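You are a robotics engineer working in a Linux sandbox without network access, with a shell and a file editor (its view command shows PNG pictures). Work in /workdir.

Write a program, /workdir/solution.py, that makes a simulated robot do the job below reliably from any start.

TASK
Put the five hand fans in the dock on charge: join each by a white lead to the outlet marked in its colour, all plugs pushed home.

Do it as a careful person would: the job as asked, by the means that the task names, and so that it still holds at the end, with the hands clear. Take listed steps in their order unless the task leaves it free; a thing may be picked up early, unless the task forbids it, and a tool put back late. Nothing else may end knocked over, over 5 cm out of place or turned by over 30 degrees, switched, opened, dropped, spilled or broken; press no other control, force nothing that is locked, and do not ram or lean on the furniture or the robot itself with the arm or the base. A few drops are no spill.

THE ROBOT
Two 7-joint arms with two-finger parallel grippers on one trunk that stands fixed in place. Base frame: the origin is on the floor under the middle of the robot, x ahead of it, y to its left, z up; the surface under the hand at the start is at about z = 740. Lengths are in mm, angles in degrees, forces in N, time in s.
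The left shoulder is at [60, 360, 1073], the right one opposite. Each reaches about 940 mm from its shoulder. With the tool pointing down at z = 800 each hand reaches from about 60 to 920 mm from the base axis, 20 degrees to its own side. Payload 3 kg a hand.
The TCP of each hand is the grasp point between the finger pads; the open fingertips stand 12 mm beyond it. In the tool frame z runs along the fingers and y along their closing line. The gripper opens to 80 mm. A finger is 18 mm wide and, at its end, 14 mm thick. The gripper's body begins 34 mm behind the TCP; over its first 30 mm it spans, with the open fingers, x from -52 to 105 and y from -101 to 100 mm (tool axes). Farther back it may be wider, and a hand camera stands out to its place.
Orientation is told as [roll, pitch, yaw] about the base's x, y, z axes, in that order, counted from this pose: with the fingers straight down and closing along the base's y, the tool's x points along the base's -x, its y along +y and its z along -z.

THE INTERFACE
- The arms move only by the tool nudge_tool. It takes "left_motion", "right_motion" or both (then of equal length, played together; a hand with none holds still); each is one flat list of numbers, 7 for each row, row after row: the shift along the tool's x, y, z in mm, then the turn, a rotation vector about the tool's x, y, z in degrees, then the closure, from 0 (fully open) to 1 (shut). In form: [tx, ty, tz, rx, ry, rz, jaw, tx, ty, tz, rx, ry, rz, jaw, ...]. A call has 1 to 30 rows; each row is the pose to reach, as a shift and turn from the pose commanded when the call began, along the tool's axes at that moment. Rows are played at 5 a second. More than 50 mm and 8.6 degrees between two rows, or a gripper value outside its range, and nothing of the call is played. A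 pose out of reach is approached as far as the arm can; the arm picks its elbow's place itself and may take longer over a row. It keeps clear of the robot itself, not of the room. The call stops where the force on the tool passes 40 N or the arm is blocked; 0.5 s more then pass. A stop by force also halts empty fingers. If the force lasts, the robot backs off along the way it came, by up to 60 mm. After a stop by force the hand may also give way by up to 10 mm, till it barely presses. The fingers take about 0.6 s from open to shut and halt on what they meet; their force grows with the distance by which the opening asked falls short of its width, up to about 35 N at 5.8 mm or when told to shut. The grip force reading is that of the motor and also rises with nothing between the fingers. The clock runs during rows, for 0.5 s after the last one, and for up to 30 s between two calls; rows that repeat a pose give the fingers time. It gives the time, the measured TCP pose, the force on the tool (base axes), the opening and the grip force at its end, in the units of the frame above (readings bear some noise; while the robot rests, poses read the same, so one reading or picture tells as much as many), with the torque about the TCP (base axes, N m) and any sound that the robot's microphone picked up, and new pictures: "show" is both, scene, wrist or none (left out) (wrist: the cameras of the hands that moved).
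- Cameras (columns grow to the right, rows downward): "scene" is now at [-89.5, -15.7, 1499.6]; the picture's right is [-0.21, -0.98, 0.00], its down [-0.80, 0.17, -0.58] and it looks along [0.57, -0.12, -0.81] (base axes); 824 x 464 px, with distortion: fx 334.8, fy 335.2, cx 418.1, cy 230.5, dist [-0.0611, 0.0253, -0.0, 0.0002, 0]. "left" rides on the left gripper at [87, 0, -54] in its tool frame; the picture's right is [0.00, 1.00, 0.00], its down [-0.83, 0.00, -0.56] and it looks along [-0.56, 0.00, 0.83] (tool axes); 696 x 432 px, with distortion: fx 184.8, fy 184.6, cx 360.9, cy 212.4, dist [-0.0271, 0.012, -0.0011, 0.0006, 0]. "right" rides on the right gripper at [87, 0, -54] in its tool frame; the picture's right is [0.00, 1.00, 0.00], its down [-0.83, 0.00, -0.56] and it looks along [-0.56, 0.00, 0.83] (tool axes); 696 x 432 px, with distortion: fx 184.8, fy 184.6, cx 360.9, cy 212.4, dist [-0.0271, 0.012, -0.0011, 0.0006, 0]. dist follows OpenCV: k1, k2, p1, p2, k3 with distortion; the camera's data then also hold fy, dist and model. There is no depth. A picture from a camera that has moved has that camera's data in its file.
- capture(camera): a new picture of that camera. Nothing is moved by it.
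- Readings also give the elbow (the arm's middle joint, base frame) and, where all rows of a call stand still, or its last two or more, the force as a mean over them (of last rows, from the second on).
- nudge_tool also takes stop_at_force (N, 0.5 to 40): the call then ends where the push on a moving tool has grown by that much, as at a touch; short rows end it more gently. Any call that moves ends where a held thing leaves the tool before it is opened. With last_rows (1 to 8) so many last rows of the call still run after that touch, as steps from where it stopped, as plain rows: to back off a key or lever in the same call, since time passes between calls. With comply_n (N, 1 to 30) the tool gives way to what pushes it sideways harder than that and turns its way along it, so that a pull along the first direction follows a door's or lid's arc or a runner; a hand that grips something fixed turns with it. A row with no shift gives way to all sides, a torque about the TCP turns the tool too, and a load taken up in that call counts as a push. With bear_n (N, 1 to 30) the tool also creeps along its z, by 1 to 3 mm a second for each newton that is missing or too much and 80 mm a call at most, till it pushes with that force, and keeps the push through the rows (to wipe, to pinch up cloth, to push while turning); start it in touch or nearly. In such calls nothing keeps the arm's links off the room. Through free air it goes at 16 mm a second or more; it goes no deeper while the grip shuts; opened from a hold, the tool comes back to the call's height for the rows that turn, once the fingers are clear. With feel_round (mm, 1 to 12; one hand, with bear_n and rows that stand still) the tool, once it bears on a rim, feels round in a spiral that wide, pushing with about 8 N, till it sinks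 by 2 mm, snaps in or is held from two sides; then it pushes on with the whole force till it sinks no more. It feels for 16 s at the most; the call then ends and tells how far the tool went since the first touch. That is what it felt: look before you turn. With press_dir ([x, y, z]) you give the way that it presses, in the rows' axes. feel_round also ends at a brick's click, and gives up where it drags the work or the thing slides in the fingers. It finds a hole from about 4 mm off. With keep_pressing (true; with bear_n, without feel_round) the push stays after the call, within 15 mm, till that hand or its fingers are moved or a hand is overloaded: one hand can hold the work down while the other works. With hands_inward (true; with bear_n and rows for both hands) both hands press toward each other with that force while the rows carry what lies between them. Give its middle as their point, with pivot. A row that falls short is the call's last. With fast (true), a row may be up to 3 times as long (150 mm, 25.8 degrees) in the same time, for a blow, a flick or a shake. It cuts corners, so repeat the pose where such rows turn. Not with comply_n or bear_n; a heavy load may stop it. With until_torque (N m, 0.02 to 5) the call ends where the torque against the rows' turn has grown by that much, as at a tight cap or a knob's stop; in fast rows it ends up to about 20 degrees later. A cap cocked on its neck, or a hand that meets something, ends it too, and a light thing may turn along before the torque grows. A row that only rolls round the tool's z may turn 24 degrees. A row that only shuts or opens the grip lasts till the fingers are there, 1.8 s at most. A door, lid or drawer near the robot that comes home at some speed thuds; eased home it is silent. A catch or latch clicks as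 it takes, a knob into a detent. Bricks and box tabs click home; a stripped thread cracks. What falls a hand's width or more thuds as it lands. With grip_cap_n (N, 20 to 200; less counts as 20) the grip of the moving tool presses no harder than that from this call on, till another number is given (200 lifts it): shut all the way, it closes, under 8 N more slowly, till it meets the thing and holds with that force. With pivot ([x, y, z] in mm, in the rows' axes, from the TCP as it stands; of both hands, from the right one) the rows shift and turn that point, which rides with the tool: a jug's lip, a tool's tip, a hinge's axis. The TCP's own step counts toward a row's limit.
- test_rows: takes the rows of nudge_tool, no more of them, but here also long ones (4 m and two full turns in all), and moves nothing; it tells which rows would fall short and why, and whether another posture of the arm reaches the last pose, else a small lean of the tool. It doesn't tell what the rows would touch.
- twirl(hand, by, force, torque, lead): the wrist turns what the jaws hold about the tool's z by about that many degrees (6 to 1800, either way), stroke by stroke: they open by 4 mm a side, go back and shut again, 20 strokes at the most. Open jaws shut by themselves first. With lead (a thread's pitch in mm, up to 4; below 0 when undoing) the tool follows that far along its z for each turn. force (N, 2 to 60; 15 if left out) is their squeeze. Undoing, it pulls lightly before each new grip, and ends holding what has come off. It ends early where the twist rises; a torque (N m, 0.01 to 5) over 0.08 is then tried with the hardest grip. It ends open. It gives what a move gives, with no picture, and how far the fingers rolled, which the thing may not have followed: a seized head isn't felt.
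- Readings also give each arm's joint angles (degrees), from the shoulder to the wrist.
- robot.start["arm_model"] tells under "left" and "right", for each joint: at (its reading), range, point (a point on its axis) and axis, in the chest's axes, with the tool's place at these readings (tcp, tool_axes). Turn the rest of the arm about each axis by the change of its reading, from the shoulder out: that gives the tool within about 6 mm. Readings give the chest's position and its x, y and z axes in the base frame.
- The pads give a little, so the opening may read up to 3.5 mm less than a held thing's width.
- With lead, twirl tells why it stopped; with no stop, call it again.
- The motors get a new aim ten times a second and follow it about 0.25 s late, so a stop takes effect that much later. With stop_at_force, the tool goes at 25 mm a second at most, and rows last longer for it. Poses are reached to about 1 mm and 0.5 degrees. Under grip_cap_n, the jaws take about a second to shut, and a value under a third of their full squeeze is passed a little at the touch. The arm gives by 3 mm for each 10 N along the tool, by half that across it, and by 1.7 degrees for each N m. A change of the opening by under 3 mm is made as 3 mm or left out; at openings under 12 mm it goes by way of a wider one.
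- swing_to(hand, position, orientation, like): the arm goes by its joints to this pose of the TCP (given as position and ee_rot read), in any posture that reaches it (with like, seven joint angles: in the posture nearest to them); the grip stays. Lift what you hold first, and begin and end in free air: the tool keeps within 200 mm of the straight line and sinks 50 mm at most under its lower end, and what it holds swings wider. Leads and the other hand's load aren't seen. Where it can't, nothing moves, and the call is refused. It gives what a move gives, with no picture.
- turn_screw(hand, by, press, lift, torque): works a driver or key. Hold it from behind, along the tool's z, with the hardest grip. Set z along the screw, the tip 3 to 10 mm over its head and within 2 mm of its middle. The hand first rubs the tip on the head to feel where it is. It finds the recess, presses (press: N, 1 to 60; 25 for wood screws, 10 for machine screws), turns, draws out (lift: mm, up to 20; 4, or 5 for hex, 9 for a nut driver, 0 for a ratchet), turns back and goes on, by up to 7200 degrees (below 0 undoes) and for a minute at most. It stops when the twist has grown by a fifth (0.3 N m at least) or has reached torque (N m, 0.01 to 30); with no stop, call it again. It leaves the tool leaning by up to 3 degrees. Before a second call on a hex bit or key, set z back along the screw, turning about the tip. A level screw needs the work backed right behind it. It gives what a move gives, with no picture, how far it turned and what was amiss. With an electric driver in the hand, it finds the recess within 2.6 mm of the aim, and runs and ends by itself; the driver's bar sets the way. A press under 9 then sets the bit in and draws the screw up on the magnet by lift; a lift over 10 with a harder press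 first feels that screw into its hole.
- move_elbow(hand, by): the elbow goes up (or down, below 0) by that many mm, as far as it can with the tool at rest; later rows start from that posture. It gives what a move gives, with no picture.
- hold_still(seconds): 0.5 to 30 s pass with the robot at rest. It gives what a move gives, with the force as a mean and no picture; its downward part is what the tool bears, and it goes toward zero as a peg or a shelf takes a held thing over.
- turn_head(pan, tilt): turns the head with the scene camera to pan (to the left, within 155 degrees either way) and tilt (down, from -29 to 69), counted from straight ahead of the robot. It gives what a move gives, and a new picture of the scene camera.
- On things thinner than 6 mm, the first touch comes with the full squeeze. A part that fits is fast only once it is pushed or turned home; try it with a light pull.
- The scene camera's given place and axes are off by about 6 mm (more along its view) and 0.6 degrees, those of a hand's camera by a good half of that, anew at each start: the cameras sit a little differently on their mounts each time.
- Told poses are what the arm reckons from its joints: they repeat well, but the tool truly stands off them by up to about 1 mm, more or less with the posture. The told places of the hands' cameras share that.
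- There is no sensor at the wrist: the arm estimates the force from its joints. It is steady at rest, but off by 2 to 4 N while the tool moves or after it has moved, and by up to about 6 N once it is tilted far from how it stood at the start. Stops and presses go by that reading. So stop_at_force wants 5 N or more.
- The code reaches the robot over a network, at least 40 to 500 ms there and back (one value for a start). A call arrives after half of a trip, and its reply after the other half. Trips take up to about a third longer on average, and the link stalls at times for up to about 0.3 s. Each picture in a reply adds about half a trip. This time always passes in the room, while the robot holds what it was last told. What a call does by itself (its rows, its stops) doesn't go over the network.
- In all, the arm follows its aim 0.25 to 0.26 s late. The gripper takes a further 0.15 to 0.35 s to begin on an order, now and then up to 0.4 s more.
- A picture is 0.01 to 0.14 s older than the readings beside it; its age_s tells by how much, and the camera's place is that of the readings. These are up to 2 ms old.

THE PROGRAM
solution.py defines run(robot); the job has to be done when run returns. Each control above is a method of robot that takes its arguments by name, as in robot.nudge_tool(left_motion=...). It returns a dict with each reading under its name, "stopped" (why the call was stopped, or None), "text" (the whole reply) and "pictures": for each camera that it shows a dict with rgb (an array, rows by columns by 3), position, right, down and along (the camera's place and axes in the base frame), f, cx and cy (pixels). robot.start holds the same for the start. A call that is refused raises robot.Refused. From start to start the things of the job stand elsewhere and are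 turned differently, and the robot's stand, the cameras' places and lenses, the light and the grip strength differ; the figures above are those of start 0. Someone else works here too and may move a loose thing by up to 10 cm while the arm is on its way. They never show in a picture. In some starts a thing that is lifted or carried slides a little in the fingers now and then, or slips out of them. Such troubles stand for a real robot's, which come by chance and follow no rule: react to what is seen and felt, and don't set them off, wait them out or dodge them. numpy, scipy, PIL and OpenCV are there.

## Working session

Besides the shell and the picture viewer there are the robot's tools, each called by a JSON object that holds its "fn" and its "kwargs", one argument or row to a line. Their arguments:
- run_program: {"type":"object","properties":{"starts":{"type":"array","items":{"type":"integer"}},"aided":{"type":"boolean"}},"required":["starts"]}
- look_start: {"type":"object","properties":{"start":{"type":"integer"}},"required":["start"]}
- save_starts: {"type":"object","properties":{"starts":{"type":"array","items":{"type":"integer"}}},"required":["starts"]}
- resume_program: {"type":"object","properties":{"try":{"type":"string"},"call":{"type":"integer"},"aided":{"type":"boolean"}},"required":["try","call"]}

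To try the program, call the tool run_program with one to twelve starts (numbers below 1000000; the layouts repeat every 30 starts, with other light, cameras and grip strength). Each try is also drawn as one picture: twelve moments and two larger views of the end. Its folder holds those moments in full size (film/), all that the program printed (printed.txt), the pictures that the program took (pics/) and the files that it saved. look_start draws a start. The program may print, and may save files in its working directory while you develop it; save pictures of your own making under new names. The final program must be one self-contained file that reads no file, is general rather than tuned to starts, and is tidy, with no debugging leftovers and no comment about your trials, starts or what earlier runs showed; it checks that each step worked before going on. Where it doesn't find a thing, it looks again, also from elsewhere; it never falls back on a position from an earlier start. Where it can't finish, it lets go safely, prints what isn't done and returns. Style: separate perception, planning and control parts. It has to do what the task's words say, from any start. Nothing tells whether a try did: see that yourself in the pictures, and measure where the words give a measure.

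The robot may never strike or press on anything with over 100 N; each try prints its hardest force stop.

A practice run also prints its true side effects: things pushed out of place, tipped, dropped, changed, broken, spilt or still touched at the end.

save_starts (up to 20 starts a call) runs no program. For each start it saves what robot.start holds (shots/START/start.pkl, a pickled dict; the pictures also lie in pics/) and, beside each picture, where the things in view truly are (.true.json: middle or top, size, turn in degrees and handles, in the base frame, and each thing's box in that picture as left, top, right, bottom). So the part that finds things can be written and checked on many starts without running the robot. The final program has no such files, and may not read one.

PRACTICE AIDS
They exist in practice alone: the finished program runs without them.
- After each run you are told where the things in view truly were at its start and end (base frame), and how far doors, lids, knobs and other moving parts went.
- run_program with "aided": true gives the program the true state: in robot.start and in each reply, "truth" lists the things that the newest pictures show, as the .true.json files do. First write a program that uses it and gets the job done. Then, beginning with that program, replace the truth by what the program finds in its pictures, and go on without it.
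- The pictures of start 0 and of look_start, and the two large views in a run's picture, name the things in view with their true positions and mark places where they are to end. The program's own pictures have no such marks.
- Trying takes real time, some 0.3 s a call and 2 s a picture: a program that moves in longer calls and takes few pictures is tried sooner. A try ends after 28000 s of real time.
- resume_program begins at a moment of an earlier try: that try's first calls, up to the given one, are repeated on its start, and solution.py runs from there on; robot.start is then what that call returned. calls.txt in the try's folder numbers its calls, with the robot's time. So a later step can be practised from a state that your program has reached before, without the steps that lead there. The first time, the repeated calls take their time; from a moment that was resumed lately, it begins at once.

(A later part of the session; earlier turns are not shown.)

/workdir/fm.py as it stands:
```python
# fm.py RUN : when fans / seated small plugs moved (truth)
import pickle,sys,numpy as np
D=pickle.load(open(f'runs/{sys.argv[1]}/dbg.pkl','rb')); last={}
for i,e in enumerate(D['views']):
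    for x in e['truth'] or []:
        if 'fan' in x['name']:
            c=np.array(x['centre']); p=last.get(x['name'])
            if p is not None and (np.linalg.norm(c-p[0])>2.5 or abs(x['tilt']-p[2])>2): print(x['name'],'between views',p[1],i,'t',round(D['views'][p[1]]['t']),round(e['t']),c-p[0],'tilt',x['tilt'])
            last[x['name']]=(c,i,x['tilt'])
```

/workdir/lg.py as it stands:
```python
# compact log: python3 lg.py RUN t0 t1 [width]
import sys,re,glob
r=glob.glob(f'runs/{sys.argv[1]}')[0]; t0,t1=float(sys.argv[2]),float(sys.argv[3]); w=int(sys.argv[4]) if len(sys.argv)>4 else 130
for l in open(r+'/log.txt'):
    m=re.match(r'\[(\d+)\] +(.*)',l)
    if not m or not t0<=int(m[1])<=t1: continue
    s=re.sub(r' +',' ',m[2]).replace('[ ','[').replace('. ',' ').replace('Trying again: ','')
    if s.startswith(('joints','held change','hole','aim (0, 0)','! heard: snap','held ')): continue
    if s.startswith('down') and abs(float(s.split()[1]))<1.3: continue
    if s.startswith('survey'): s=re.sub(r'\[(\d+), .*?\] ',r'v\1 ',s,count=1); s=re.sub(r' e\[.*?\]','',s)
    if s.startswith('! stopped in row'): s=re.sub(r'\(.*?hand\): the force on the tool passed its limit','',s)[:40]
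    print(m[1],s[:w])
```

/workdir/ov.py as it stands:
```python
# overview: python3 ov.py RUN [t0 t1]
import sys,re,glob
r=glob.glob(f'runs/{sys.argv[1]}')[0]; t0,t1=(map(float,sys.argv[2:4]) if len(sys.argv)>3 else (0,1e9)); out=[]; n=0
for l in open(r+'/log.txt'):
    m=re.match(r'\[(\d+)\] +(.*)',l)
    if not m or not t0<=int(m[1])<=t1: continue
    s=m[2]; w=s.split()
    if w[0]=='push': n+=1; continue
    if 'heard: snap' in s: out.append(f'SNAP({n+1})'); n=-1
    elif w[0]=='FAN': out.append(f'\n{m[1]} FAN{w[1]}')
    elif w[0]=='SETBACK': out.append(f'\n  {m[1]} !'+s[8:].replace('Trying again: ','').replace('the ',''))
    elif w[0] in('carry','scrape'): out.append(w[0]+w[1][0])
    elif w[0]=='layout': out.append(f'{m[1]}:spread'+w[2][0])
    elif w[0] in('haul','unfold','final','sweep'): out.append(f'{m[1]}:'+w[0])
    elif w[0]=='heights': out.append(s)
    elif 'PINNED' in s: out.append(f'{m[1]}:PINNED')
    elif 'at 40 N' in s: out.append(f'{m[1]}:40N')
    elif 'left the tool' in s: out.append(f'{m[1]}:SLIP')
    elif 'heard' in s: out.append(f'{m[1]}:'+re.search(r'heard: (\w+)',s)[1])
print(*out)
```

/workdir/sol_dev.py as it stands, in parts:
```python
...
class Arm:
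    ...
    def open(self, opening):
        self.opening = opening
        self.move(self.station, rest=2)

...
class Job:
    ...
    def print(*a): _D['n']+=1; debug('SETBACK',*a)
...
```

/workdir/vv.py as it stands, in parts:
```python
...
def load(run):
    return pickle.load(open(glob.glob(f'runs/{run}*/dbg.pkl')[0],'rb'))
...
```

```bash
cd /workdir && python3 lg.py 064_start147 958 1185 190; python3 fm.py 064_start147 2>&1 | head -8; python3 fm.py 064_start146 2>&1 | head -8;  python3 fm.py 064_start165 2>&1 | head -8
```

```text
960 after 114
960 FAN 4 -168.0
978 survey 13 v115 1 plugs; l[491 -273 749.] h-170 r90 p0 s0.67 tilt90
978 leads *[- -129,-212 d60]
978 SETBACK the small plug isn't in sight.
988 ! right hand out of reach, approached as far as the arm can: row 1 (row 1: the arm is stretched; short by 10.0 mm and 0.0 degrees)
989 ! right hand out of reach, approached as far as the arm can: row 1 (row 1: the arm is stretched; short by 19.0 mm and 0.0 degrees)
990 ! right hand out of reach, approached as far as the arm can: row 1 (row 1: the arm is stretched; short by 27.0 mm and 0.0 degrees)
990 ! right hand out of reach, approached as far as the arm can: row 1 (row 1: the arm is stretched; short by 33.0 mm and 0.0 degrees)
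992 ! right hand out of reach, approached as far as the arm can: row 2 (row 2: the arm is stretched; short by 31.0 mm and 0.0 degrees)
992 withdraw failed [614.8 66.1 932.5] [26.5, 69.8, 18.5, 28.0, 2.7, 110.8, 37.7]
1006 survey 14 v120 1 plugs; l[490 -273 749.] h-170 r90 p0 s0.67 tilt90
1006 leads *[- -129,-211 d60]
1006 layout right large 1.2 [9.9 -15 0 ] [180 -15 0.] [[-110.0, 210.0, -30.0], [-110.0, -175.0, -29.0]]
1019 close 125 l[489 -273 749.] h-170 r90 p0 s0.58 e[-1.3 -1.5 0.8] tilt90
1025 grip 8.3
1073 ! left hand out of reach, approached as far as the arm can: row 4 (row 4: the arm is stretched; short by 15.0 mm and 0.0 degrees)
1073 survey 15 v126 2 plugs; l[501 -223 746.] h-48 r0 p0 s0.56 tilt90
1073 leads *[5,-151 - d60]
1073 leaning False 0.01 0.0 0.51
1073 carry small 2.7 [617 -216.1 755.7] [33.4 15 0 ] [478.1 -29.4 744.3] -105.0
1090 close 131 s[625 -211 745.] h33 r0 p0 s0.64 e[0.1 4.3 7.2] tilt55
1095 down -1.37 [0.3 1.4 0.4]
1096 grip 12.2
1106 no regrasp False
1127 survey 16 v132 2 plugs; s[464 -20 747.] h180 r90 p0 s0.61 tilt101 / l[502 -223 746.] h-49 r0 p-0 s0.42 tilt90
1127 leads *[-156,40 - d60]
1127 leaning False 89.98 0.04 0.53
1127 layout right small 0.0 [-0.1 0 0 ] [90 0 0.] [[-60.0, -225.0, -30.0], [-60.0, 160.0, -29.0]]
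1138 close 137 s[464 -20 747.] h179 r90 p0 s0.64 e[0.1 0.5 0.8] tilt101
1145 grip 6.8
1154 ! heard: pop
1184 final 142
1184 stands small 0.39
1184 stands large 0.0
1184 SETBACK The large plug of fan 4 from the left has come out.
purple hand fan between views 122 126 t 1002 1064 [-140.  271.   13.] tilt 17
purple hand fan between views 137 142 t 1138 1184 [ 2. -7.  0.] tilt 18
purple hand fan between views 254 259 t 2008 2072 [ -57. -129.    7.] tilt 18
yellow hand fan between views 239 269 t 1932 2130 [-25. -37.  17.] tilt 96
purple hand fan between views 270 271 t 2143 2182 [-29. -60.  -3.] tilt 18
blue hand fan between views 236 274 t 1921 2188 [-3.  0.  3.] tilt 6
yellow hand fan between views 269 275 t 2130 2191 [-62. -40.  -7.] tilt 99
purple hand fan between views 324 332 t 2535 2604 [ -9.   6. -12.] tilt 11
blue hand fan between views 204 209 t 1499 1560 [-192.   13.   -8.] tilt 1
blue hand fan between views 213 216 t 1584 1615 [  8. -15.   0.] tilt 2
blue hand fan between views 228 231 t 1693 1741 [-12. -29.   0.] tilt 4
blue hand fan between views 257 258 t 1958 1968 [2. 3. 0.] tilt 4
blue hand fan between views 264 267 t 1999 2016 [-6.  7.  0.] tilt 4
blue hand fan between views 271 273 t 2039 2052 [-6.  8.  0.] tilt 4
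blue hand fan between views 278 283 t 2081 2102 [5. 4. 0.] tilt 4
blue hand fan between views 289 290 t 2125 2151 [-3. -7.  0.] tilt 0
green hand fan between views 99 102 t 698 738 [-113.  -80.   39.] tilt 78
green hand fan between views 102 103 t 738 747 [ 4.  1. -1.] tilt 72
green hand fan between views 111 112 t 815 840 [-3. -5.  0.] tilt 74
green hand fan between views 144 154 t 1136 1245 [  3. -32. -15.] tilt 96
green hand fan between views 178 181 t 1476 1525 [6. 1. 0.] tilt 110
green hand fan between views 187 189 t 1557 1588 [-2.  7.  0.] tilt 101
green hand fan between views 193 195 t 1611 1627 [ 1. -3.  0.] tilt 96
green hand fan between views 214 215 t 1772 1791 [-9.  5.  0.] tilt 111
```

```bash
cd /workdir && python3 lg.py 064_start167 74 300 190; python3 lg.py 064_start167 1030 1095 190; cat d9.py
```

```text
74 survey 0 v5 10 plugs; 
74 FAN 2 -170.0
97 survey 1 v18 10 plugs; 
97 leads [-7,205 -44,200 d13c] [-98,229 -135,234 d9c] *[-81,4 -119,6 d16c] [-61,-208 -99,-207 d10c] [7,-227 -30,-229 d17c]
97 leaning False 0.01 -0.01 0.48
97 carry small 0.0 [339.2 44.4 752.7] [-94.7 0 0 ] [276.9 175.3 743.3] -90.0
110 close 23 s[339 45 744.] h85 r0 p-0 s0.82 e[-1.5 0.2 0.3] tilt90
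116 grip 12.2
127 caged 24 s[277 171 744.] h108 r0 p-0 s0.83 e[-0.1 0 0.3] tilt90
133 grip 12.2
133 transfer 0 4 [-130 -50.1 -34 ]
155 aim (0.5, 0.0, 0)
159 push [-0.3 0.5 -0.8] [-0.7 2.1 0.3] False 12.2
160 lifted 2.2 0.11
160 aim (1.75, -0.25, 0)
165 push [-0.1 0.4 -3 ] [0.6 1.4 -0.7] False 12.2
168 push [0.3 0.5 -3.3] [1.1 1.9 0.2] False 12.2
168 lean 0
171 push [-0.1 0.1 -3.6] [1.3 3 0.3] False 12.2
171 lean -5
175 push [0.1 0.2 -3.6] [1.3 1.9 -1.3] False 12.2
175 lean -10
180 push [0.3 0 -3.3] [3.4 0.9 2.8] False 12.2
180 lean -15
184 push [1.6 0.2 -3.6] [2.5 0.7 1.5] False 12.2
184 lean -20
188 push [3.6 0.2 -7.3] [7.3 -3.5 24.9] False 12.2
190 lean -10
196 push [8.7 0.2 -8.9] [4.3 -1.6 24.9] False 12.2
197 lean 12
202 push [18.9 0.4 -8.8] [1.2 -2.7 25.8] False 12.2
204 lean 8
208 push [16.3 -1 -8.5] [2.5 3.4 2.8] False 12.2
208 lean 12
213 push [17.2 -1 -8.3] [0.9 2 2.8] False 12.2
213 after 27
213 SETBACK the small plug didn't go into its hole.
223 down 9.0 [1.6 2.2 2.6]
242 survey 2 v28 10 plugs; s[343 397 747.] h-96 r90 p0 s0.45 FALSE
242 leads [-98,229 -135,234 d8c] [-7,205 -44,200 d15c] [-61,-208 -99,-207 d13c] [8,-228 -29,-229 d13c] *[- -108,-89 d60]
242 layout right large 0.0 [51.3 0 0 ] [-90.1 0 0 ] [[-102.0, -315.0, -30.0], [-102.0, 70.0, -30.0]]
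254 close 33 l[311 -50 744.] h-129 r0 p0 s0.82 e[-1.9 -0.3 -0.4] tilt90
259 grip 16.2
299 survey 3 v34 11 plugs; s[346 408 746.] h-107 r90 p-0 s0.39 FALSE / s[326 -228 744.] h104 r0 p0 s0.39 tilt60
299 leads [-98,229 -135,234 d7c] [-7,205 -45,201 d15c] [7,-228 -30,-229 d18c] [-62,-208 -99,-207 d21c] *[- -101,66 d60]
299 SETBACK the small plug isn't in sight.
1034 aim (0.5, 0.0, 0)
1039 push [0.4 -0.1 -6.4] [2.1 1.1 -5.6] False 16.2
1042 push [-0.2 -0.5 -9.2] [2.1 1.7 1.1] True 16.2
1047 after 131
1047 FAN 3 -170.0
1048 ! left hand out of reach, approached as far as the arm can: row 1 (row 1: the arm would meet the robot's body; short by 37.0 mm and 0.0 degrees)
1048 withdraw failed [347.8 130 875.7] [-63.2, 93.8, 80.1, 172.9, -142.2, 105.7, 103.4]
1049 ! left hand out of reach, approached as far as the arm can: row 1 (row 1: the arm would meet the robot's body; short by 31.0 mm and 7.0 degrees)
1049 withdraw failed [347.8 130 875.7] [-63.2, 93.8, 80.1, 172.9, -142.2, 105.7, 103.4]
1050 ! left hand out of reach, approached as far as the arm can: row 1 (row 1: the arm would meet the robot's body; short by 10.0 mm and 0.0 degrees)
1051 ! left hand out of reach, approached as far as the arm can: row 1 (row 1: the arm would meet the robot's body; short by 25.0 mm and 0.0 degrees)
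1052 ! left hand out of reach, approached as far as the arm can: row 1 (row 1: the arm would meet the robot's body; short by 25.0 mm and 0.0 degrees)
1052 ! left hand out of reach, approached as far as the arm can: row 1 (row 1: the arm would meet the robot's body; short by 25.0 mm and 0.0 degrees)
1053 ! left hand out of reach, approached as far as the arm can: row 1 (row 1: the arm would meet the robot's body; short by 25.0 mm and 0.0 degrees)
1054 ! left hand out of reach, approached as far as the arm can: row 1 (row 1: the arm would meet the robot's body; short by 25.0 mm and 0.0 degrees)
1055 ! left hand out of reach, approached as far as the arm can: row 1 (row 1: the arm would meet the robot's body; short by 25.0 mm and 0.0 degrees)
1055 ! left hand out of reach, approached as far as the arm can: row 1 (row 1: the arm would meet the robot's body; short by 25.0 mm and 0.0 degrees)
1056 ! left hand out of reach, approached as far as the arm can: row 1 (row 1: the arm would meet the robot's body; short by 25.0 mm and 0.0 degrees)
1057 ! left hand out of reach, approached as far as the arm can: row 1 (row 1: the arm would meet the robot's body; short by 25.0 mm and 0.0 degrees)
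1058 ! left hand out of reach, approached as far as the arm can: row 1 (row 1: the arm would meet the robot's body; short by 25.0 mm and 0.0 degrees)
1058 ! left hand out of reach, approached as far as the arm can: row 1 (row 1: the arm would meet the robot's body; short by 25.0 mm and 0.0 degrees)
1059 ! left hand out of reach, approached as far as the arm can: row 1 (row 1: the arm would meet the robot's body; short by 25.0 mm and 0.0 degrees)
1060 ! left hand out of reach, approached as far as the arm can: row 1 (row 1: the arm would meet the robot's body; short by 25.0 mm and 0.0 degrees)
1061 ! left hand out of reach, approached as far as the arm can: row 1 (row 1: the arm would meet the robot's body; short by 25.0 mm and 0.0 degrees)
1062 ! left hand out of reach, approached as far as the arm can: row 1 (row 1: the arm would meet the robot's body; short by 25.0 mm and 0.0 degrees)
1062 ! left hand out of reach, approached as far as the arm can: row 1 (row 1: the arm would meet the robot's body; short by 25.0 mm and 0.0 degrees)
1063 ! left hand out of reach, approached as far as the arm can: row 1 (row 1: the arm would meet the robot's body; short by 25.0 mm and 0.0 degrees)
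1064 ! left hand out of reach, approached as far as the arm can: row 1 (row 1: the arm would meet the robot's body; short by 25.0 mm and 0.0 degrees)
1065 ! left hand out of reach, approached as far as the arm can: row 1 (row 1: the arm would meet the robot's body; short by 25.0 mm and 0.0 degrees)
1066 ! left hand out of reach, approached as far as the arm can: row 1 (row 1: the arm would meet the robot's body; short by 25.0 mm and 0.0 degrees)
1066 ! left hand out of reach, approached as far as the arm can: row 1 (row 1: the arm would meet the robot's body; short by 25.0 mm and 0.0 degrees)
1067 ! left hand out of reach, approached as far as the arm can: row 1 (row 1: the arm would meet the robot's body; short by 25.0 mm and 0.0 degrees)
1068 ! left hand out of reach, approached as far as the arm can: row 1 (row 1: the arm would meet the robot's body; short by 25.0 mm and 0.0 degrees)
1069 ! left hand out of reach, approached as far as the arm can: row 1 (row 1: the arm would meet the robot's body; short by 25.0 mm and 0.0 degrees)
1069 ! left hand out of reach, approached as far as the arm can: row 1 (row 1: the arm would meet the robot's body; short by 25.0 mm and 0.0 degrees)
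1069 withdraw failed [362.2 117.8 898.9] [-60.5, 98.7, 84.8, 170.6, -139.5, 109.6, 99.9]
1070 ! left hand out of reach, approached as far as the arm can: row 1 (row 1: the arm would meet the robot's body; short by 35.0 mm and 7.0 degrees)
1070 withdraw failed [362.2 117.8 898.9] [-60.5, 98.7, 84.8, 170.6, -139.5, 109.6, 99.9]
1071 ! left hand out of reach, approached as far as the arm can: row 1 (row 1: the arm would meet the robot's body; short by 40.0 mm and 3.0 degrees)
1071 withdraw failed [362.2 117.8 898.9] [-60.5, 98.7, 84.8, 170.6, -139.5, 109.6, 99.9]
1072 ! left hand out of reach, approached as far as the arm can: row 1 (row 1: the arm would meet the robot's body; short by 39.0 mm and 4.0 degrees)
1072 withdraw failed [362.2 117.8 898.9] [-60.5, 98.7, 84.8, 170.6, -139.5, 109.6, 99.9]
1075 ! heard: pop | stopped (left hand): the force on the tool passed its limit at 41 N (the readings are from after the stop); the commanded pose is now the
1075 withdraw failed [465.3 196 863.8] [-34.3, 46.7, 74.7, 147.7, -107.0, 101.8, 72.7]
1075 SETBACK the left arm couldn't draw back.
1092 final 136
1092 stands large 0.33
1092 SETBACK The large plug of fan 2 from the left has come out.
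# d9.py RUN k1 k2.. : rectified survey pictures side by side
from vv import *
D=load(sys.argv[1]); ims=[]
y0,y1=(float(a) for a in sys.argv[2].split(','))
for k in map(int,sys.argv[3:]):
    e=D['surveys'][k]; d=e['dock']; dock=Dock(Pose(d[0],d[1]),d[2],d[3],d[4]); vs=[view_of(D,i) for i in e['views']]
    g=plane_grid(dock.frame,np.arange(170,-200,-1.),np.arange(y1,y0,-1.),-31); im=np.zeros(g.shape,np.float32); best=np.full(g.shape[:2],np.inf)
    for v in vs:
        r=v.camera.p-g; c=np.where(v.sees(g),(r**2).sum(2)/r[...,2],np.inf); b=c<best; best[b]=c[b]; im[b]=v.sample(g)[b]
    im=im.astype(np.uint8); cv2.putText(im,f"{k} t{e['t']:.0f}",(3,16),0,.6,(255,0,0),2); ims.append(im)
c=max(1,int(1300/(y1-y0))); c=min(c,len(ims)); ims+=[ims[0]*0]*(-len(ims)%c); save('v/m.png',np.vstack([np.hstack(ims[i:i+c]) for i in range(0,len(ims),c)]))
```

```bash
cd /workdir && grep -E "survey|leads" runs/064_start147/log.txt | head -32 | cut -c1-170; python3 d9.py 064_start147 -430,200 0 7 8 13
```

```text
[73] survey 0 [5, 6, 7, 8, 14, 15, 16, 17] 10 plugs; 
[104] survey 1 [18, 19, 20, 21, 22] 10 plugs; 
[104]   leads [-84,219 -120,212 d11c] [-62,-269 -94,-289 d26c] *[-70,-9 -107,-19 d31c] [-3,-163 -40,-170 d28c] [1,244 -34,232 d17c]
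[192] survey 2 [27, 28, 29, 30, 31] 10 plugs; l[518. -49. 753.] h160 r85 p-10 s0.61 e[ 0.7 -0.7  0.8] tilt72 / s[ 579. -367.  747.] h-60 r90 p-0 s0.46 FALSE
[192]   leads *[- -101,11 d38] [-84,219 -120,213 d11c] [-2,-139 -76,-125 d52c] [-63,-269 -94,-288 d26c] [1,244 -34,232 d17c]
[276] survey 3 [36, 37, 38, 39, 40] 9 plugs; s[ 582. -368.  743.] h-59 r78 p-2 s0.47 FALSE
[276]   leads *[-83,220 -119,214 d3c] [1,245 -34,232 d8c] [-1,-139 -75,-125 d22c] [-63,-267 -94,-287 d18c]
[350] survey 4 [44, 45, 46, 47, 48] 8 plugs; l[526.  52. 750.] h-168 r90 p-0 s0.52 e[ 0.1 -0.5 -0.9] tilt90 / s[ 582. -369.  743.] h-59 r74 p-1 s0.46 FALSE
[350]   leads [2,245 -34,232 d10c] [-1,-139 -75,-125 d19c] [-62,-267 -94,-287 d17c] *[- -94,111 d48]
[404] survey 5 [51, 52, 53, 54, 55] 8 plugs; l[486. -27. 750.] h-163 r90 p-0 s0.68 e[ 0.3  0.4 -0.8] tilt83 / s[ 583. -371.  743.] h121 r70 p-0 s0.48 FALSE
[404]   leads *[- -134,32 d24] [1,245 -34,232 d11c] [-1,-139 -76,-125 d23c] [-63,-267 -94,-287 d16c]
[454] survey 6 [57, 58, 59, 60, 61] 7 plugs; l[487. -27. 750.] h-154 r90 p-0 s0.66 e[ 0.   0.4 -0.7] tilt82
[454]   leads *[- -133,32 d25] [1,245 -34,232 d10c] [-1,-139 -76,-125 d21c] [-63,-267 -94,-287 d18c]
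[504] survey 7 [63, 64, 65, 66, 67] 7 plugs; 
[504]   leads *[- -125,29 d17] [1,245 -34,232 d10c] [-1,-139 -75,-125 d19c] [-63,-268 -94,-287 d18c]
[591] survey 8 [72, 73, 74, 75, 76] 7 plugs; s[ 579. -368.  747.] h-60 r90 p-0 s0.44 FALSE
[591]   leads [-2,-140 -76,-125 d31c] *[-63,-269 -94,-289 d26c] [1,244 -34,232 d19c]
[698] survey 9 [83, 84, 85, 86, 87] 5 plugs; s[ 552. -291.  750.] h-161 r2 p1 s0.56 FALSE
[698]   leads *[- -76,-125 d80] [1,244 -34,232 d16c] [-2,-139 - d60]
[767] survey 10 [91, 92, 93, 94, 95] 3 plugs; l[ 492. -273.  746.] h-170 r0 p0 s0.49 e[ 1.9 -1.8  2.4] tilt90
[767]   leads *[1,245 -34,232 d11c] [- -127,-214 d60]
[839] survey 11 [99, 100, 101, 102, 103] 2 plugs; l[537. 201. 750.] h-180 r90 p0 s0.64 e[ 0.2 -1.6 -0.7] tilt90 / l[ 490. -274.  746.] h-171 r0 p0 s0.49 e[-0.2 -2.   2.4]
[839]   leads *[- -82,260 d50] [- -130,-214 d60]
[893] survey 12 [106, 107, 108, 109, 110] 2 plugs; l[ 490. -274.  746.] h-170 r0 p0 s0.48 e[-0.6 -2.   2.4] tilt90
[893]   leads *[- -135,128 d17] [- -130,-214 d60]
[978] survey 13 [115, 116, 117, 118, 119] 1 plugs; l[ 491. -273.  749.] h-170 r90 p0 s0.67 e[ 0.4 -1.5  1.1] tilt90
[978]   leads *[- -129,-212 d60]
[1006] survey 14 [120, 121, 122, 123, 124] 1 plugs; l[ 490. -273.  749.] h-170 r90 p0 s0.67 e[ 0.2 -1.5  0.8] tilt90
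[1006]   leads *[- -129,-211 d60]
[1073] survey 15 [126, 127, 128, 129, 130] 2 plugs; l[ 501. -223.  746.] h-48 r0 p0 s0.56 e[-0.5  1.4  3.4] tilt90
[1073]   leads *[5,-151 - d60]
[1127] survey 16 [132, 133, 134, 135, 136] 2 plugs; s[464. -20. 747.] h180 r90 p0 s0.61 e[0.1 0.5 1. ] tilt101 / l[ 502. -223.  746.] h-49 r0 p-0 s0.42 e[-0.5  0.9  3.5] 
```

View /workdir/v/m.png

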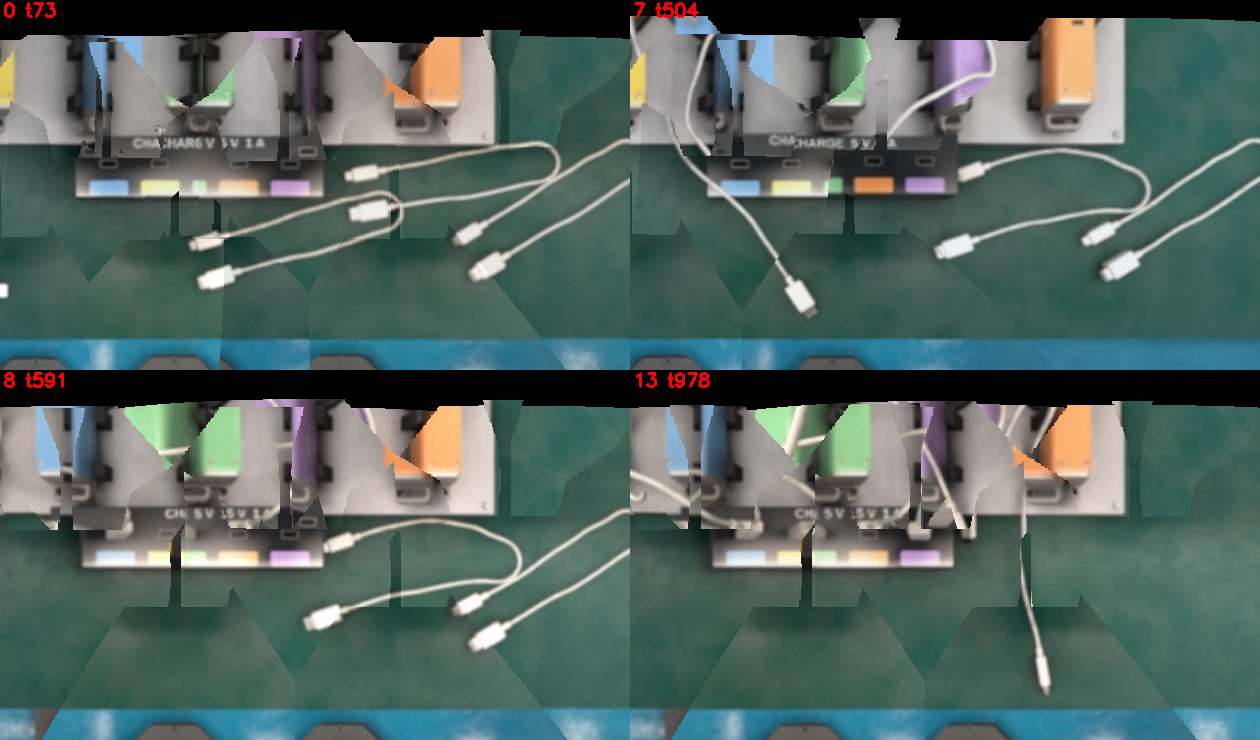

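```bash
cd /workdir && python3 lg.py 064_start147 591 767 200 | grep -v -E "aim|lifted|out of reach"; python3 d9.py 064_start147 -430,200 9 10
```

```text
591 survey 8 v72 7 plugs; s[579 -368 747.] h-60 r90 p-0 s0.44 FALSE
591 leads [-2,-140 -76,-125 d31c] *[-63,-269 -94,-289 d26c] [1,244 -34,232 d19c]
591 overlaps [9, 0]
591 leaning False 0.01 0.0 0.51
591 carry small 3.6 [552.2 -321.4 753.7] [-62.1 0 0 ] [498.1 -300.7 744.2] -45.0
604 close 77 s[556 -329 745.] h118 r0 p-0 s0.85 e[-0.9 -0.2 -0.7] tilt90
609 down 1.65 [-3.3 0.1 3.3]
610 grip 11.9
616 down 1.35 [-1.9 -1 0.5]
620 caged 78 s[499 -303 744.] h137 r0 p0 s0.78 e[0.5 -0.5 -0.2] tilt90
625 grip 12.2
625 transfer 0 4 [-130 -203 -34.]
654 push [1.3 3 -0.4] [-2.8 0 -1.3] False 12.1
660 push [-0.3 0.4 -0.6] [-2.3 0.6 0.1] False 12.1
666 push [0.3 0.5 -1.6] [-0.9 0.9 -0.7] False 12.1
670 push [1.7 1.2 -4.9] [-5.4 -1.7 26.3] False 12.1
672 lean 4
677 push [4.3 0.9 -7.5] [-5 2.9 3.4] True 12.1
682 after 82
698 survey 9 v83 5 plugs; s[552 -291 750.] h-161 r2 p1 s0.56 FALSE
698 tether [-76 -126.] 0.53
698 lane [13.6 -205.9 20.1] 0.64
698 leads *[- -76,-125 d80] [1,244 -34,232 d16c] [-2,-139 - d60]
698 leaning True 0.0 -0.01 0.48
710 close 88 l[544 -187 745.] h109 r0 p-0 s0.78 e[1.1 -0.6 -1.4] tilt90
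717 grip 16.3
717 transfer 0 6 [-130 -117 -34.]
737 push [0.2 -0.3 -4.3] [-0.3 1.1 1 ] False 16.3
740 push [-0.1 0.1 -9.3] [-1.1 -1.5 25.7] True 16.3
747 after 90
747 FAN 0 -168.0
767 survey 10 v91 3 plugs; l[492 -273 746.] h-170 r0 p0 s0.49 tilt90
767 leads *[1,245 -34,232 d11c] [- -127,-214 d60]
767 leaning True 0.01 -0.0 0.5
```

View /workdir/v/m.png

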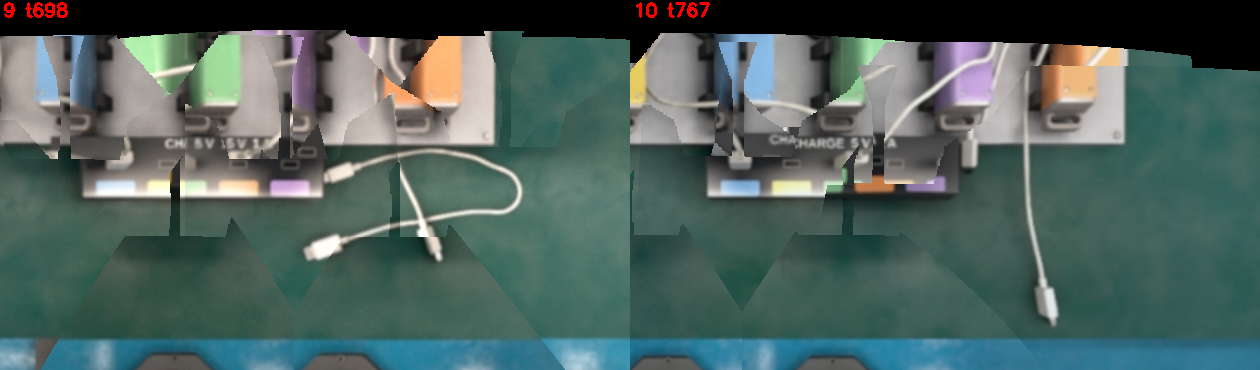

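```bash
cd /workdir && python3 lg.py 064_start165 76 745 170 | grep -v -E "aim|lifted|out of reach" | head -90; python3 d9.py 064_start165 -220,430 1 2 3 4 5 8
```

```text
76 survey 0 v5 10 plugs; 
76 FAN 2 -168.0
109 survey 1 v18 10 plugs; 
109 leads [-71,-168 -109,-161 d13c] [-96,155 -129,175 d14c] *[-72,-41 -106,-60 d87] [4,209 -33,202 d52c] [7,-196 -30,-198 d14c]
109 overlaps [0, 0, 0, 842]
109 leaning False 0.01 -0.01 0.5
109 carry small 0.0 [446.1 48.8 752.6] [-61.5 0 0 ] [377 90.6 743.2] -15.0
126 close 23 s[446 50 744.] h118 r0 p-0 s0.90 e[-2.9 -0.6 0.3] tilt90
133 grip 12.4
144 caged 24 s[379 90 744.] h178 r0 p-0 s0.84 e[-0.9 1 0.3] tilt90
150 grip 12.4
150 transfer 0 4 [-130 9.8 -34 ]
179 push [0.2 0.4 -1.2] [1 1.4 3.6] False 12.4
185 push [-0 0.3 -0.6] [0.4 1.7 0.6] False 12.4
192 push [-0.4 0.5 -2.6] [0.5 1.3 1 ] False 12.4
196 push [0.1 0.7 -7.5] [-4.4 -1.9 23 ] True 12.4
202 after 28
218 survey 2 v29 8 plugs; 
218 tether [-110 -162.] 0.18
218 tether [-129 175.] 0.17
218 tether [-33 202.] 0.26
218 tether [-30 -198.] 0.32
218 leads [-71,-168 -109,-161 d16c] [-96,154 -129,174 d13c] [4,209 -33,201 d52c] [7,-196 -30,-198 d15c] *[- - d60]
218 SETBACK the large plug isn't in sight.
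247 survey 3 v34 8 plugs; 
247 tether [-129 175.] 0.15
247 tether [-109 -160.] 0.15
247 tether [-33 203.] 0.22
247 tether [-30 -199.] 0.26
247 leads [-97,155 -129,175 d14c] [-71,-168 -109,-160 d17c] [4,209 -32,202 d89] [8,-198 -30,-198 d18c] *[- - d60]
270 cord [[41.0, -68.0, -2.0], [13.0, -64.0, 8.0], [-3.0, -58.0, 31.0], [-17.0, -51.0, 57.0], [-32.0, -41.0, 80.0], [-23.0, -46.0, 108.0], [4.0, -41.0, 119.0]] 0.47
270 haul 40.0 6.97 [528.1 27.6 791.5] -15.78 [436 30.7 743.9] -105.0
279 down -3.62 [-0.9 0.5 1.4]
283 grip 2.4
299 after 44
318 survey 4 v45 9 plugs; 
318 tether [-129 175.] 0.14
318 tether [-109 -161.] 0.17
318 tether [-33 203.] 0.22
318 tether [-30 -199.] 0.28
318 tether [-55 -140.] 0.77
318 lane [15.4 -11.3 43.8] 0.87
318 leads *[- -54,-140 d46] [-96,155 -129,175 d13c] [-72,-168 -109,-160 d16c] [8,-197 -30,-198 d12c] [4,210 -32,202 d52c]
318 leaning False 0.01 -0.01 0.58
318 carry small 0.0 [447.1 -78.2 752.6] [-101.4 0 0 ] [387.1 0.6 743.2] -105.0
339 close 50 s[448 -77 744.] h78 r0 p-0 s0.89 e[-1.9 -0.9 0.4] tilt90
346 grip 12.4
372 survey 5 v51 9 plugs; 
372 tether [-129 175.] 0.18
372 tether [-33 202.] 0.23
372 tether [-55 -141.] 0.76
372 tether [-30 -199.] 0.26
372 tether [-108 -146.] 0.32
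372 lane [13.1 -9.4 37.2] 0.87
372 leads *[- -54,-140 d15] [-96,154 -129,174 d14c] [8,-197 -30,-199 d12c] [4,209 -33,201 d51c] [-134,-92 -107,-146 d98]
372 leaning False 0.01 -0.02 0.57
372 carry large 0.75 [459.9 -47.9 752.6] [156.7 0 0 ] [387 60.6 743.9] 105.0
395 close 56 l[464 -50 744.] h-24 r0 p-0 s0.59 e[0.7 0.1 2.5] tilt90
401 grip 17.6
421 caged 57 l[387 54 744.] h-87 r0 p0 s0.64 e[0.8 0.8 4.6] tilt90
425 caged 58 l[388 54 744.] h-87 r0 p0 s0.55 e[0.8 1.4 4.5] tilt90
429 grip 17.6
429 SETBACK the fingers didn't shut cleanly on the large plug.
452 survey 6 v59 9 plugs; 
452 tether [-108 -146.] 0.19
452 tether [-33 202.] 0.27
452 tether [-129 175.] 0.18
452 tether [-30 -199.] 0.29
452 tether [-131 -37.] 0.81
452 lane [14.4 44.5 17.2] 0.89
452 leads [-134,-91 -107,-146 d82] [-96,155 -129,175 d14c] *[- -131,-37 d27] [4,209 -33,201 d49c] [7,-197 -30,-198 d16c]
452 leaning True 0.03 -0.01 0.52
475 close 65 l[389 54 744.] h-84 r0 p-0 s0.65 e[0.9 1.4 4.6] tilt90
482 grip 18.0
482 SETBACK the fingers didn't shut cleanly on the large plug.
505 survey 7 v66 9 plugs; l[391 55 747.] h-84 r28 p-2 s0.78 tilt90
505 tether [-129 176.] 0.18
505 tether [-130 -35.] 0.79
505 tether [-107 -146.] 0.19
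505 tether [-33 203.] 0.27
505 tether [-30 -198.] 0.32
505 lane [15.5 44.5 18.1] 0.87
505 leads *[- -129,-35 d16] [-96,155 -128,175 d9c] [-134,-91 -107,-145 d86] [4,209 -33,202 d55c] [8,-197 -29,-198 d16c]
505 leaning False 27.67 -1.64 -0.57
505 carry large 0.0 [390.5 54.9 754.1] [96.2 0 0 ] [378.4 150.2 744.8] 15.0
528 close 72 l[391 56 747.] h-84 r28 p-2 s0.80 e[0.4 -0.1 1.9] tilt90
535 grip 17.6
545 down 1.51 [0.6 -0.1 0.9]
550 caged 73 None
575 survey 8 v74 9 plugs; s[374 147 748.] h-140 r11 p-4 s0.62 FALSE
```

View /workdir/v/m.png

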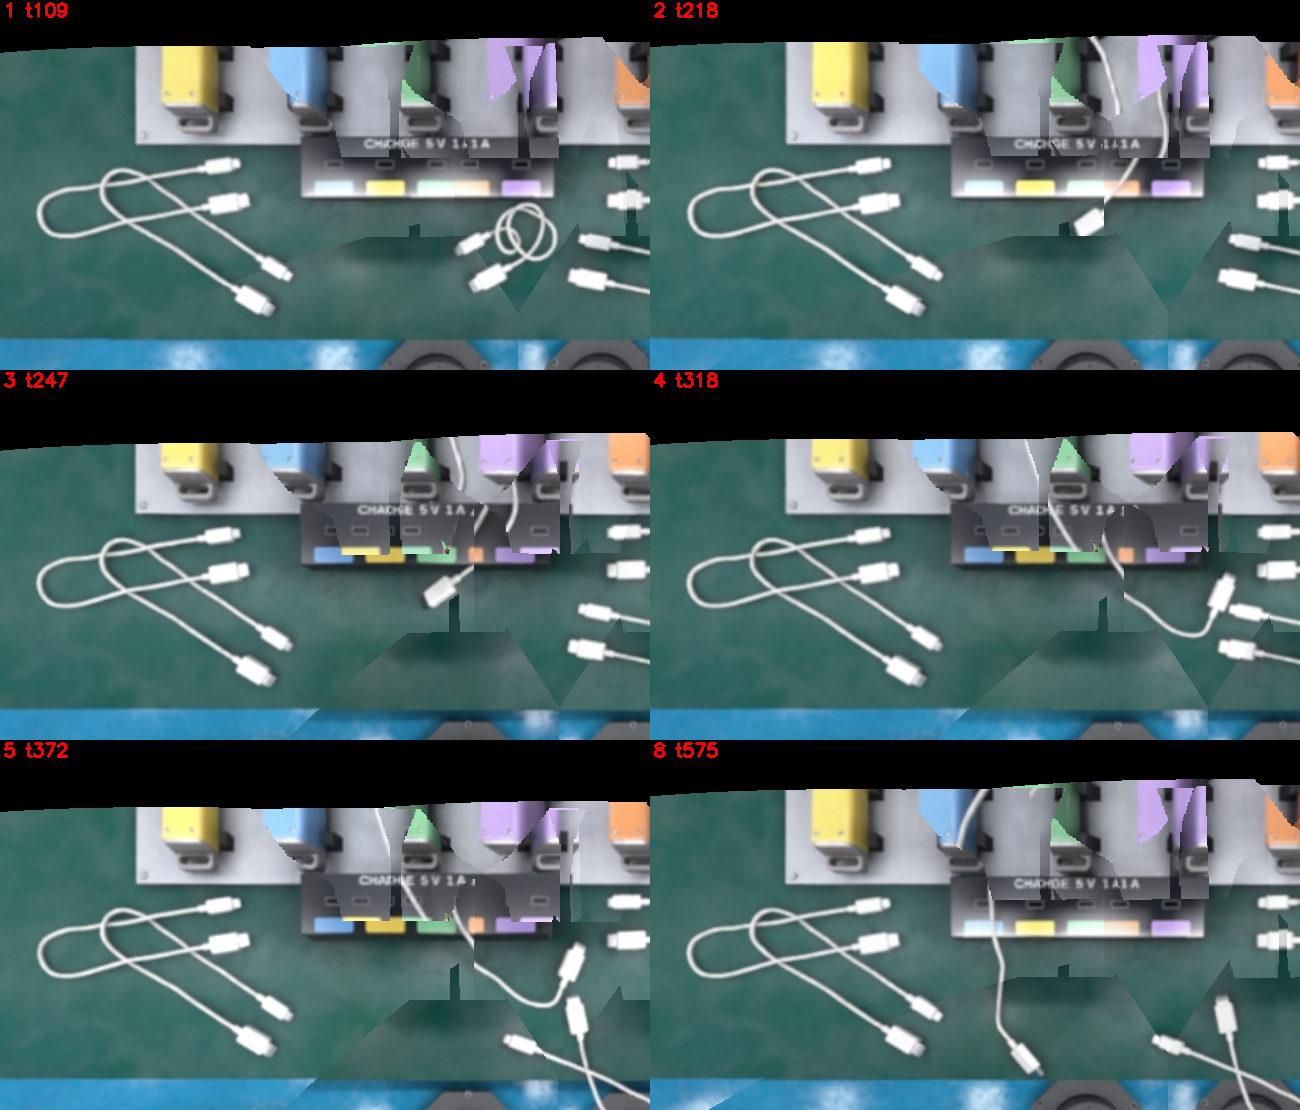

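```bash
cd /workdir && python3 lg.py 064_start165 575 745 260 | grep -v -E "aim|lifted|out of reach|tether"; echo; python3 lg.py 064_start146 280 500 200 | grep -v -E "aim|lifted|tether" | awk '!/out of reach/ || n++<5'; echo; grep -E "stands|come out|final" runs/064_start163/log.txt;  python3 ov.py 064_start163; python3 ov.py 064_start155
```

```text
575 survey 8 v74 9 plugs; s[374 147 748.] h-140 r11 p-4 s0.62 FALSE
575 leads [-134,-91 -107,-145 d86] [-97,155 -129,175 d16c] [4,209 -33,202 d54c] [7,-196 -30,-198 d15c] *[- - d60] [-145,56 - d60]
575 SETBACK the large plug isn't in sight.
612 survey 9 v80 9 plugs; s[375 146 749.] h-137 r19 p-1 s0.56 FALSE
612 leads [-96,155 -129,175 d9c] [8,-196 -29,-198 d12c] [4,210 -33,202 d55c] [-134,-91 -107,-145 d91] *[- - d60]
639 cord [[10.0, -198.0, 24.0], [9.0, -171.0, 37.0], [10.0, -145.0, 52.0], [11.0, -131.0, 78.0], [13.0, -117.0, 104.0], [14.0, -94.0, 122.0], [11.0, -65.0, 121.0]] 0.48
639 haul 10.0 2.3 [529.9 -102.7 802.9] -89.87 [437.4 0.2 744.8] -105.0
649 down -2.04 [1.1 1.1 0.7]
653 grip 0.0
653 SETBACK the fingers missed the cord.
675 survey 10 v91 9 plugs; s[372 145 745.] h41 r0 p0 s0.58 FALSE
675 leads [-96,155 -128,175 d9c] [-134,-91 -107,-145 d84] [8,-196 -29,-198 d12c] [4,209 -33,202 d50c] *[- - d60]
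702 cord [[101.0, 13.0, 35.0], [84.0, 37.0, 38.0], [60.0, 49.0, 47.0], [35.0, 48.0, 64.0], [11.0, 47.0, 80.0], [0.0, 36.0, 106.0], [1.0, 12.0, 120.0]] 0.55
702 haul 15.0 6.12 [617.1 112.1 813.3] -55.77 [437.4 0.2 744.8] -105.0
712 down -2.33 [1.3 -0.2 1.1]
715 grip 2.4
738 after 102

280 after 42
280 FAN 1 -170.0
296 survey 4 v43 8 plugs; 
296 leads [-83,-208 -121,-215 d16c] *[-95,163 -129,179 d5c] [0,-203 -35,-217 d18c] [-5,176 -42,167 d24c]
296 overlaps [0, 0, 2784]
314 heights 2.37 4.8
314 unfold 0.0 [92 0 0.] [-109.1 504.2 -29.5] [-68 0 0.]
320 close 52 l[377 208 746.] h-88 r0 p0 s0.82 e[-1.2 0.4 -1.6] tilt90
326 grip 16.1
335 ! stopped in row 18 (left hand): the arm
335 stopped stopped in row 18 (left hand): the arm was blocked (arm near the robot's body); the comman [-0.4 -1.3 -1 ]
335 SETBACK the left arm didn't get through.
344 down 4.16 [-0.4 -1.8 -0.2]
363 survey 5 v53 8 plugs; 
363 leads [0,-203 -35,-217 d13c] [-83,-208 -121,-214 d14c] *[-95,162 -129,179 d9c] [-2,179 -43,167 d20c]
363 overlaps [0, 0, 3202]
382 heights 1.71 4.88
382 leaning True 0.01 -0.01 0.48
386 close 62 s[324 203 745.] h-113 r0 p-0 s0.94 e[-0.3 0.9 -0.9] tilt90
392 grip 12.1
392 transfer 0 4 [-130 142.9 -34 ]
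421 push [0.4 -0.6 -2 ] [-1.9 -0.7 0.7] False 11.7
424 push [-0.4 -0.8 -9.1] [-2.2 -0.2 0.8] False 11.7
424 lean 0
428 push [-1.6 -0.1 -11.6] [1.2 2.2 24.2] False 11.7
435 lean -5
440 push [0.4 0 -10.6] [0.6 -0.6 24.5] False 11.7
447 lean -10
452 push [3.6 -0.2 -10.7] [7.7 -4.3 22.2] False 11.9
459 after 64
459 SETBACK the small plug didn't go into its hole.
481 survey 6 v65 7 plugs; s[372 188 745.] h162 r0 p-0 s0.50 tilt90 / l[344 199 746.] h180 r0 p-0 s0.49 tilt80 / s[336 181 748.] h10 r90 p-0 s0.43 FALSE
481 leads [-83,-208 -121,-215 d15c] [0,-204 -35,-217 d26c] [-47,148 - d60] *[- -74,159 d60]
500 cord [[209.0, 191.0, 2.0], [214.0, 220.0, 7.0], [197.0, 240.0, -0.0], [170.0, 236.0, -11.0], [145.0, 223.0, -22.0], [117.0, 217.0, -28.0], [94.0, 201.0, -18.0]] 0.31
500 SETBACK the small plug isn't in sight.

[1110] final 133
[1110]   stands large 0.83
[1110]   stands small 0.78
[1110]   stands small 0.33
[1110] SETBACK The small plug of fan 5 from the left has come out.

78 FAN2 carrys SNAP(4) carryl SNAP(2) 
263 FAN1 SNAP(4) carryl SNAP(2) 
427 FAN3 heights 5.05 2.47 SNAP(1) carryl carryl SNAP(3) 
665 FAN0 686:spreadl SNAP(2) SNAP(2) 
859 FAN4 879:spreads carrys 970:40N SNAP(2) carryl SNAP(2) 1110:final 
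  1110 !The small plug of fan 5 from left has come out. 
  1114 !Not done: small plug for fan 5 from left isn't home.

74 FAN2 carrys SNAP(3) carryl carryl carryl SNAP(2) 
365 FAN1 SNAP(1) carryl SNAP(3) 
516 FAN3 SNAP(3) carryl carryl SNAP(2) 
729 FAN0 carrys SNAP(3) carryl carryl 
  1089 !large plug isn't in sight. 1132:haul 
  1173 !large plug isn't in sight. SNAP(2) 
1306 FAN4 carrys SNAP(2) SNAP(2) 1467:final
```

```bash
cd /workdir && python3 - <<'E'
import pickle,numpy as np
D=pickle.load(open('runs/064_start155/dbg.pkl','rb')); last=None
for i,v in enumerate(D['views']):
    for t in v['truth'] or []:
        if t['name']=='large plug' and t['centre'][2]>780 and abs(t['centre'][1]-32)<8 and abs(t['centre'][0]-470)<8:
            k=(t['centre'],t['tilt'])
            if k!=last: print(i,round(v['t']),k); last=k
E
python3 lg.py 064_start155 490 520 150 | grep -E "push|lean|aim"; grep -n "arm was blocked" runs/064_start146/log.txt | head -1 | cut -c1-600; awk '$0 ~ /^ *[0-9]+/' runs/064_start146/calls.txt | grep -n -E " 33[0-9]\.[0-9]| 32[5-9]\." | cut -c1-250 | head; python3 - <<'E'
import pickle,glob,numpy as np
xs={}
for f in glob.glob('/workdir/runs/0[456]*/log.txt'):
    import re
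    s=int(re.search(r'start(\d+)',f)[1])%30
    for l in open(f):
        m=re.search(r'dock \w+ \[.*?\] \[ *(\d+)\.?\d* +(-?\d+)',l)
        if m: xs[s]=(round(int(m[1]),-1),round(int(m[2]),-1)); break
print(sorted(xs.items()))
E
```

```text
67 501 ([471.0, 31.0, 863.0], 2)
68 516 ([470.0, 30.0, 788.0], 1)
150 1152 ([469.0, 35.0, 790.0], 15)
151 1164 ([469.0, 34.0, 790.0], 13)
170 1290 ([469.0, 34.0, 790.0], 12)
504 aim (0.5, 0.0, 0)
509 push [-0.3 -0.3 -5.7] [-1.4 -1.3 -4.6] False 16.2
512 push [-0.7 -0.1 -8.2] [-0.9 0.8 0.5] True 16.2
69:[335]    ! stopped in row 18 (left hand): the arm was blocked (arm near the robot's body); the commanded pose is now the measured one
199:199 325.8 s nudge_tool
200:200 330.5 s nudge_tool
201:201 334.7 s nudge_tool
202:202 339.3 s nudge_tool
[(0, (520, -60)), (1, (520, -10)), (2, (570, 40)), (3, (620, 40)), (4, (620, -10)), (5, (470, -60)), (6, (470, 40)), (7, (520, -60)), (8, (420, 40)), (9, (520, -60)), (10, (520, -60)), (11, (570, 40)), (12, (570, -60)), (13, (520, -110)), (14, (520, -10)), (15, (520, 90)), (16, (570, 40)), (17, (420, 40)), (18, (520, -10)), (19, (570, -10)), (20, (520, -10)), (21, (520, -60)), (22, (570, -60)), (23, (570, -110)), (24, (570, 40)), (25, (570, -60)), (26, (420, 40)), (27, (620, -60)), (28, (470, 40)), (29, (570, 90))]
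```

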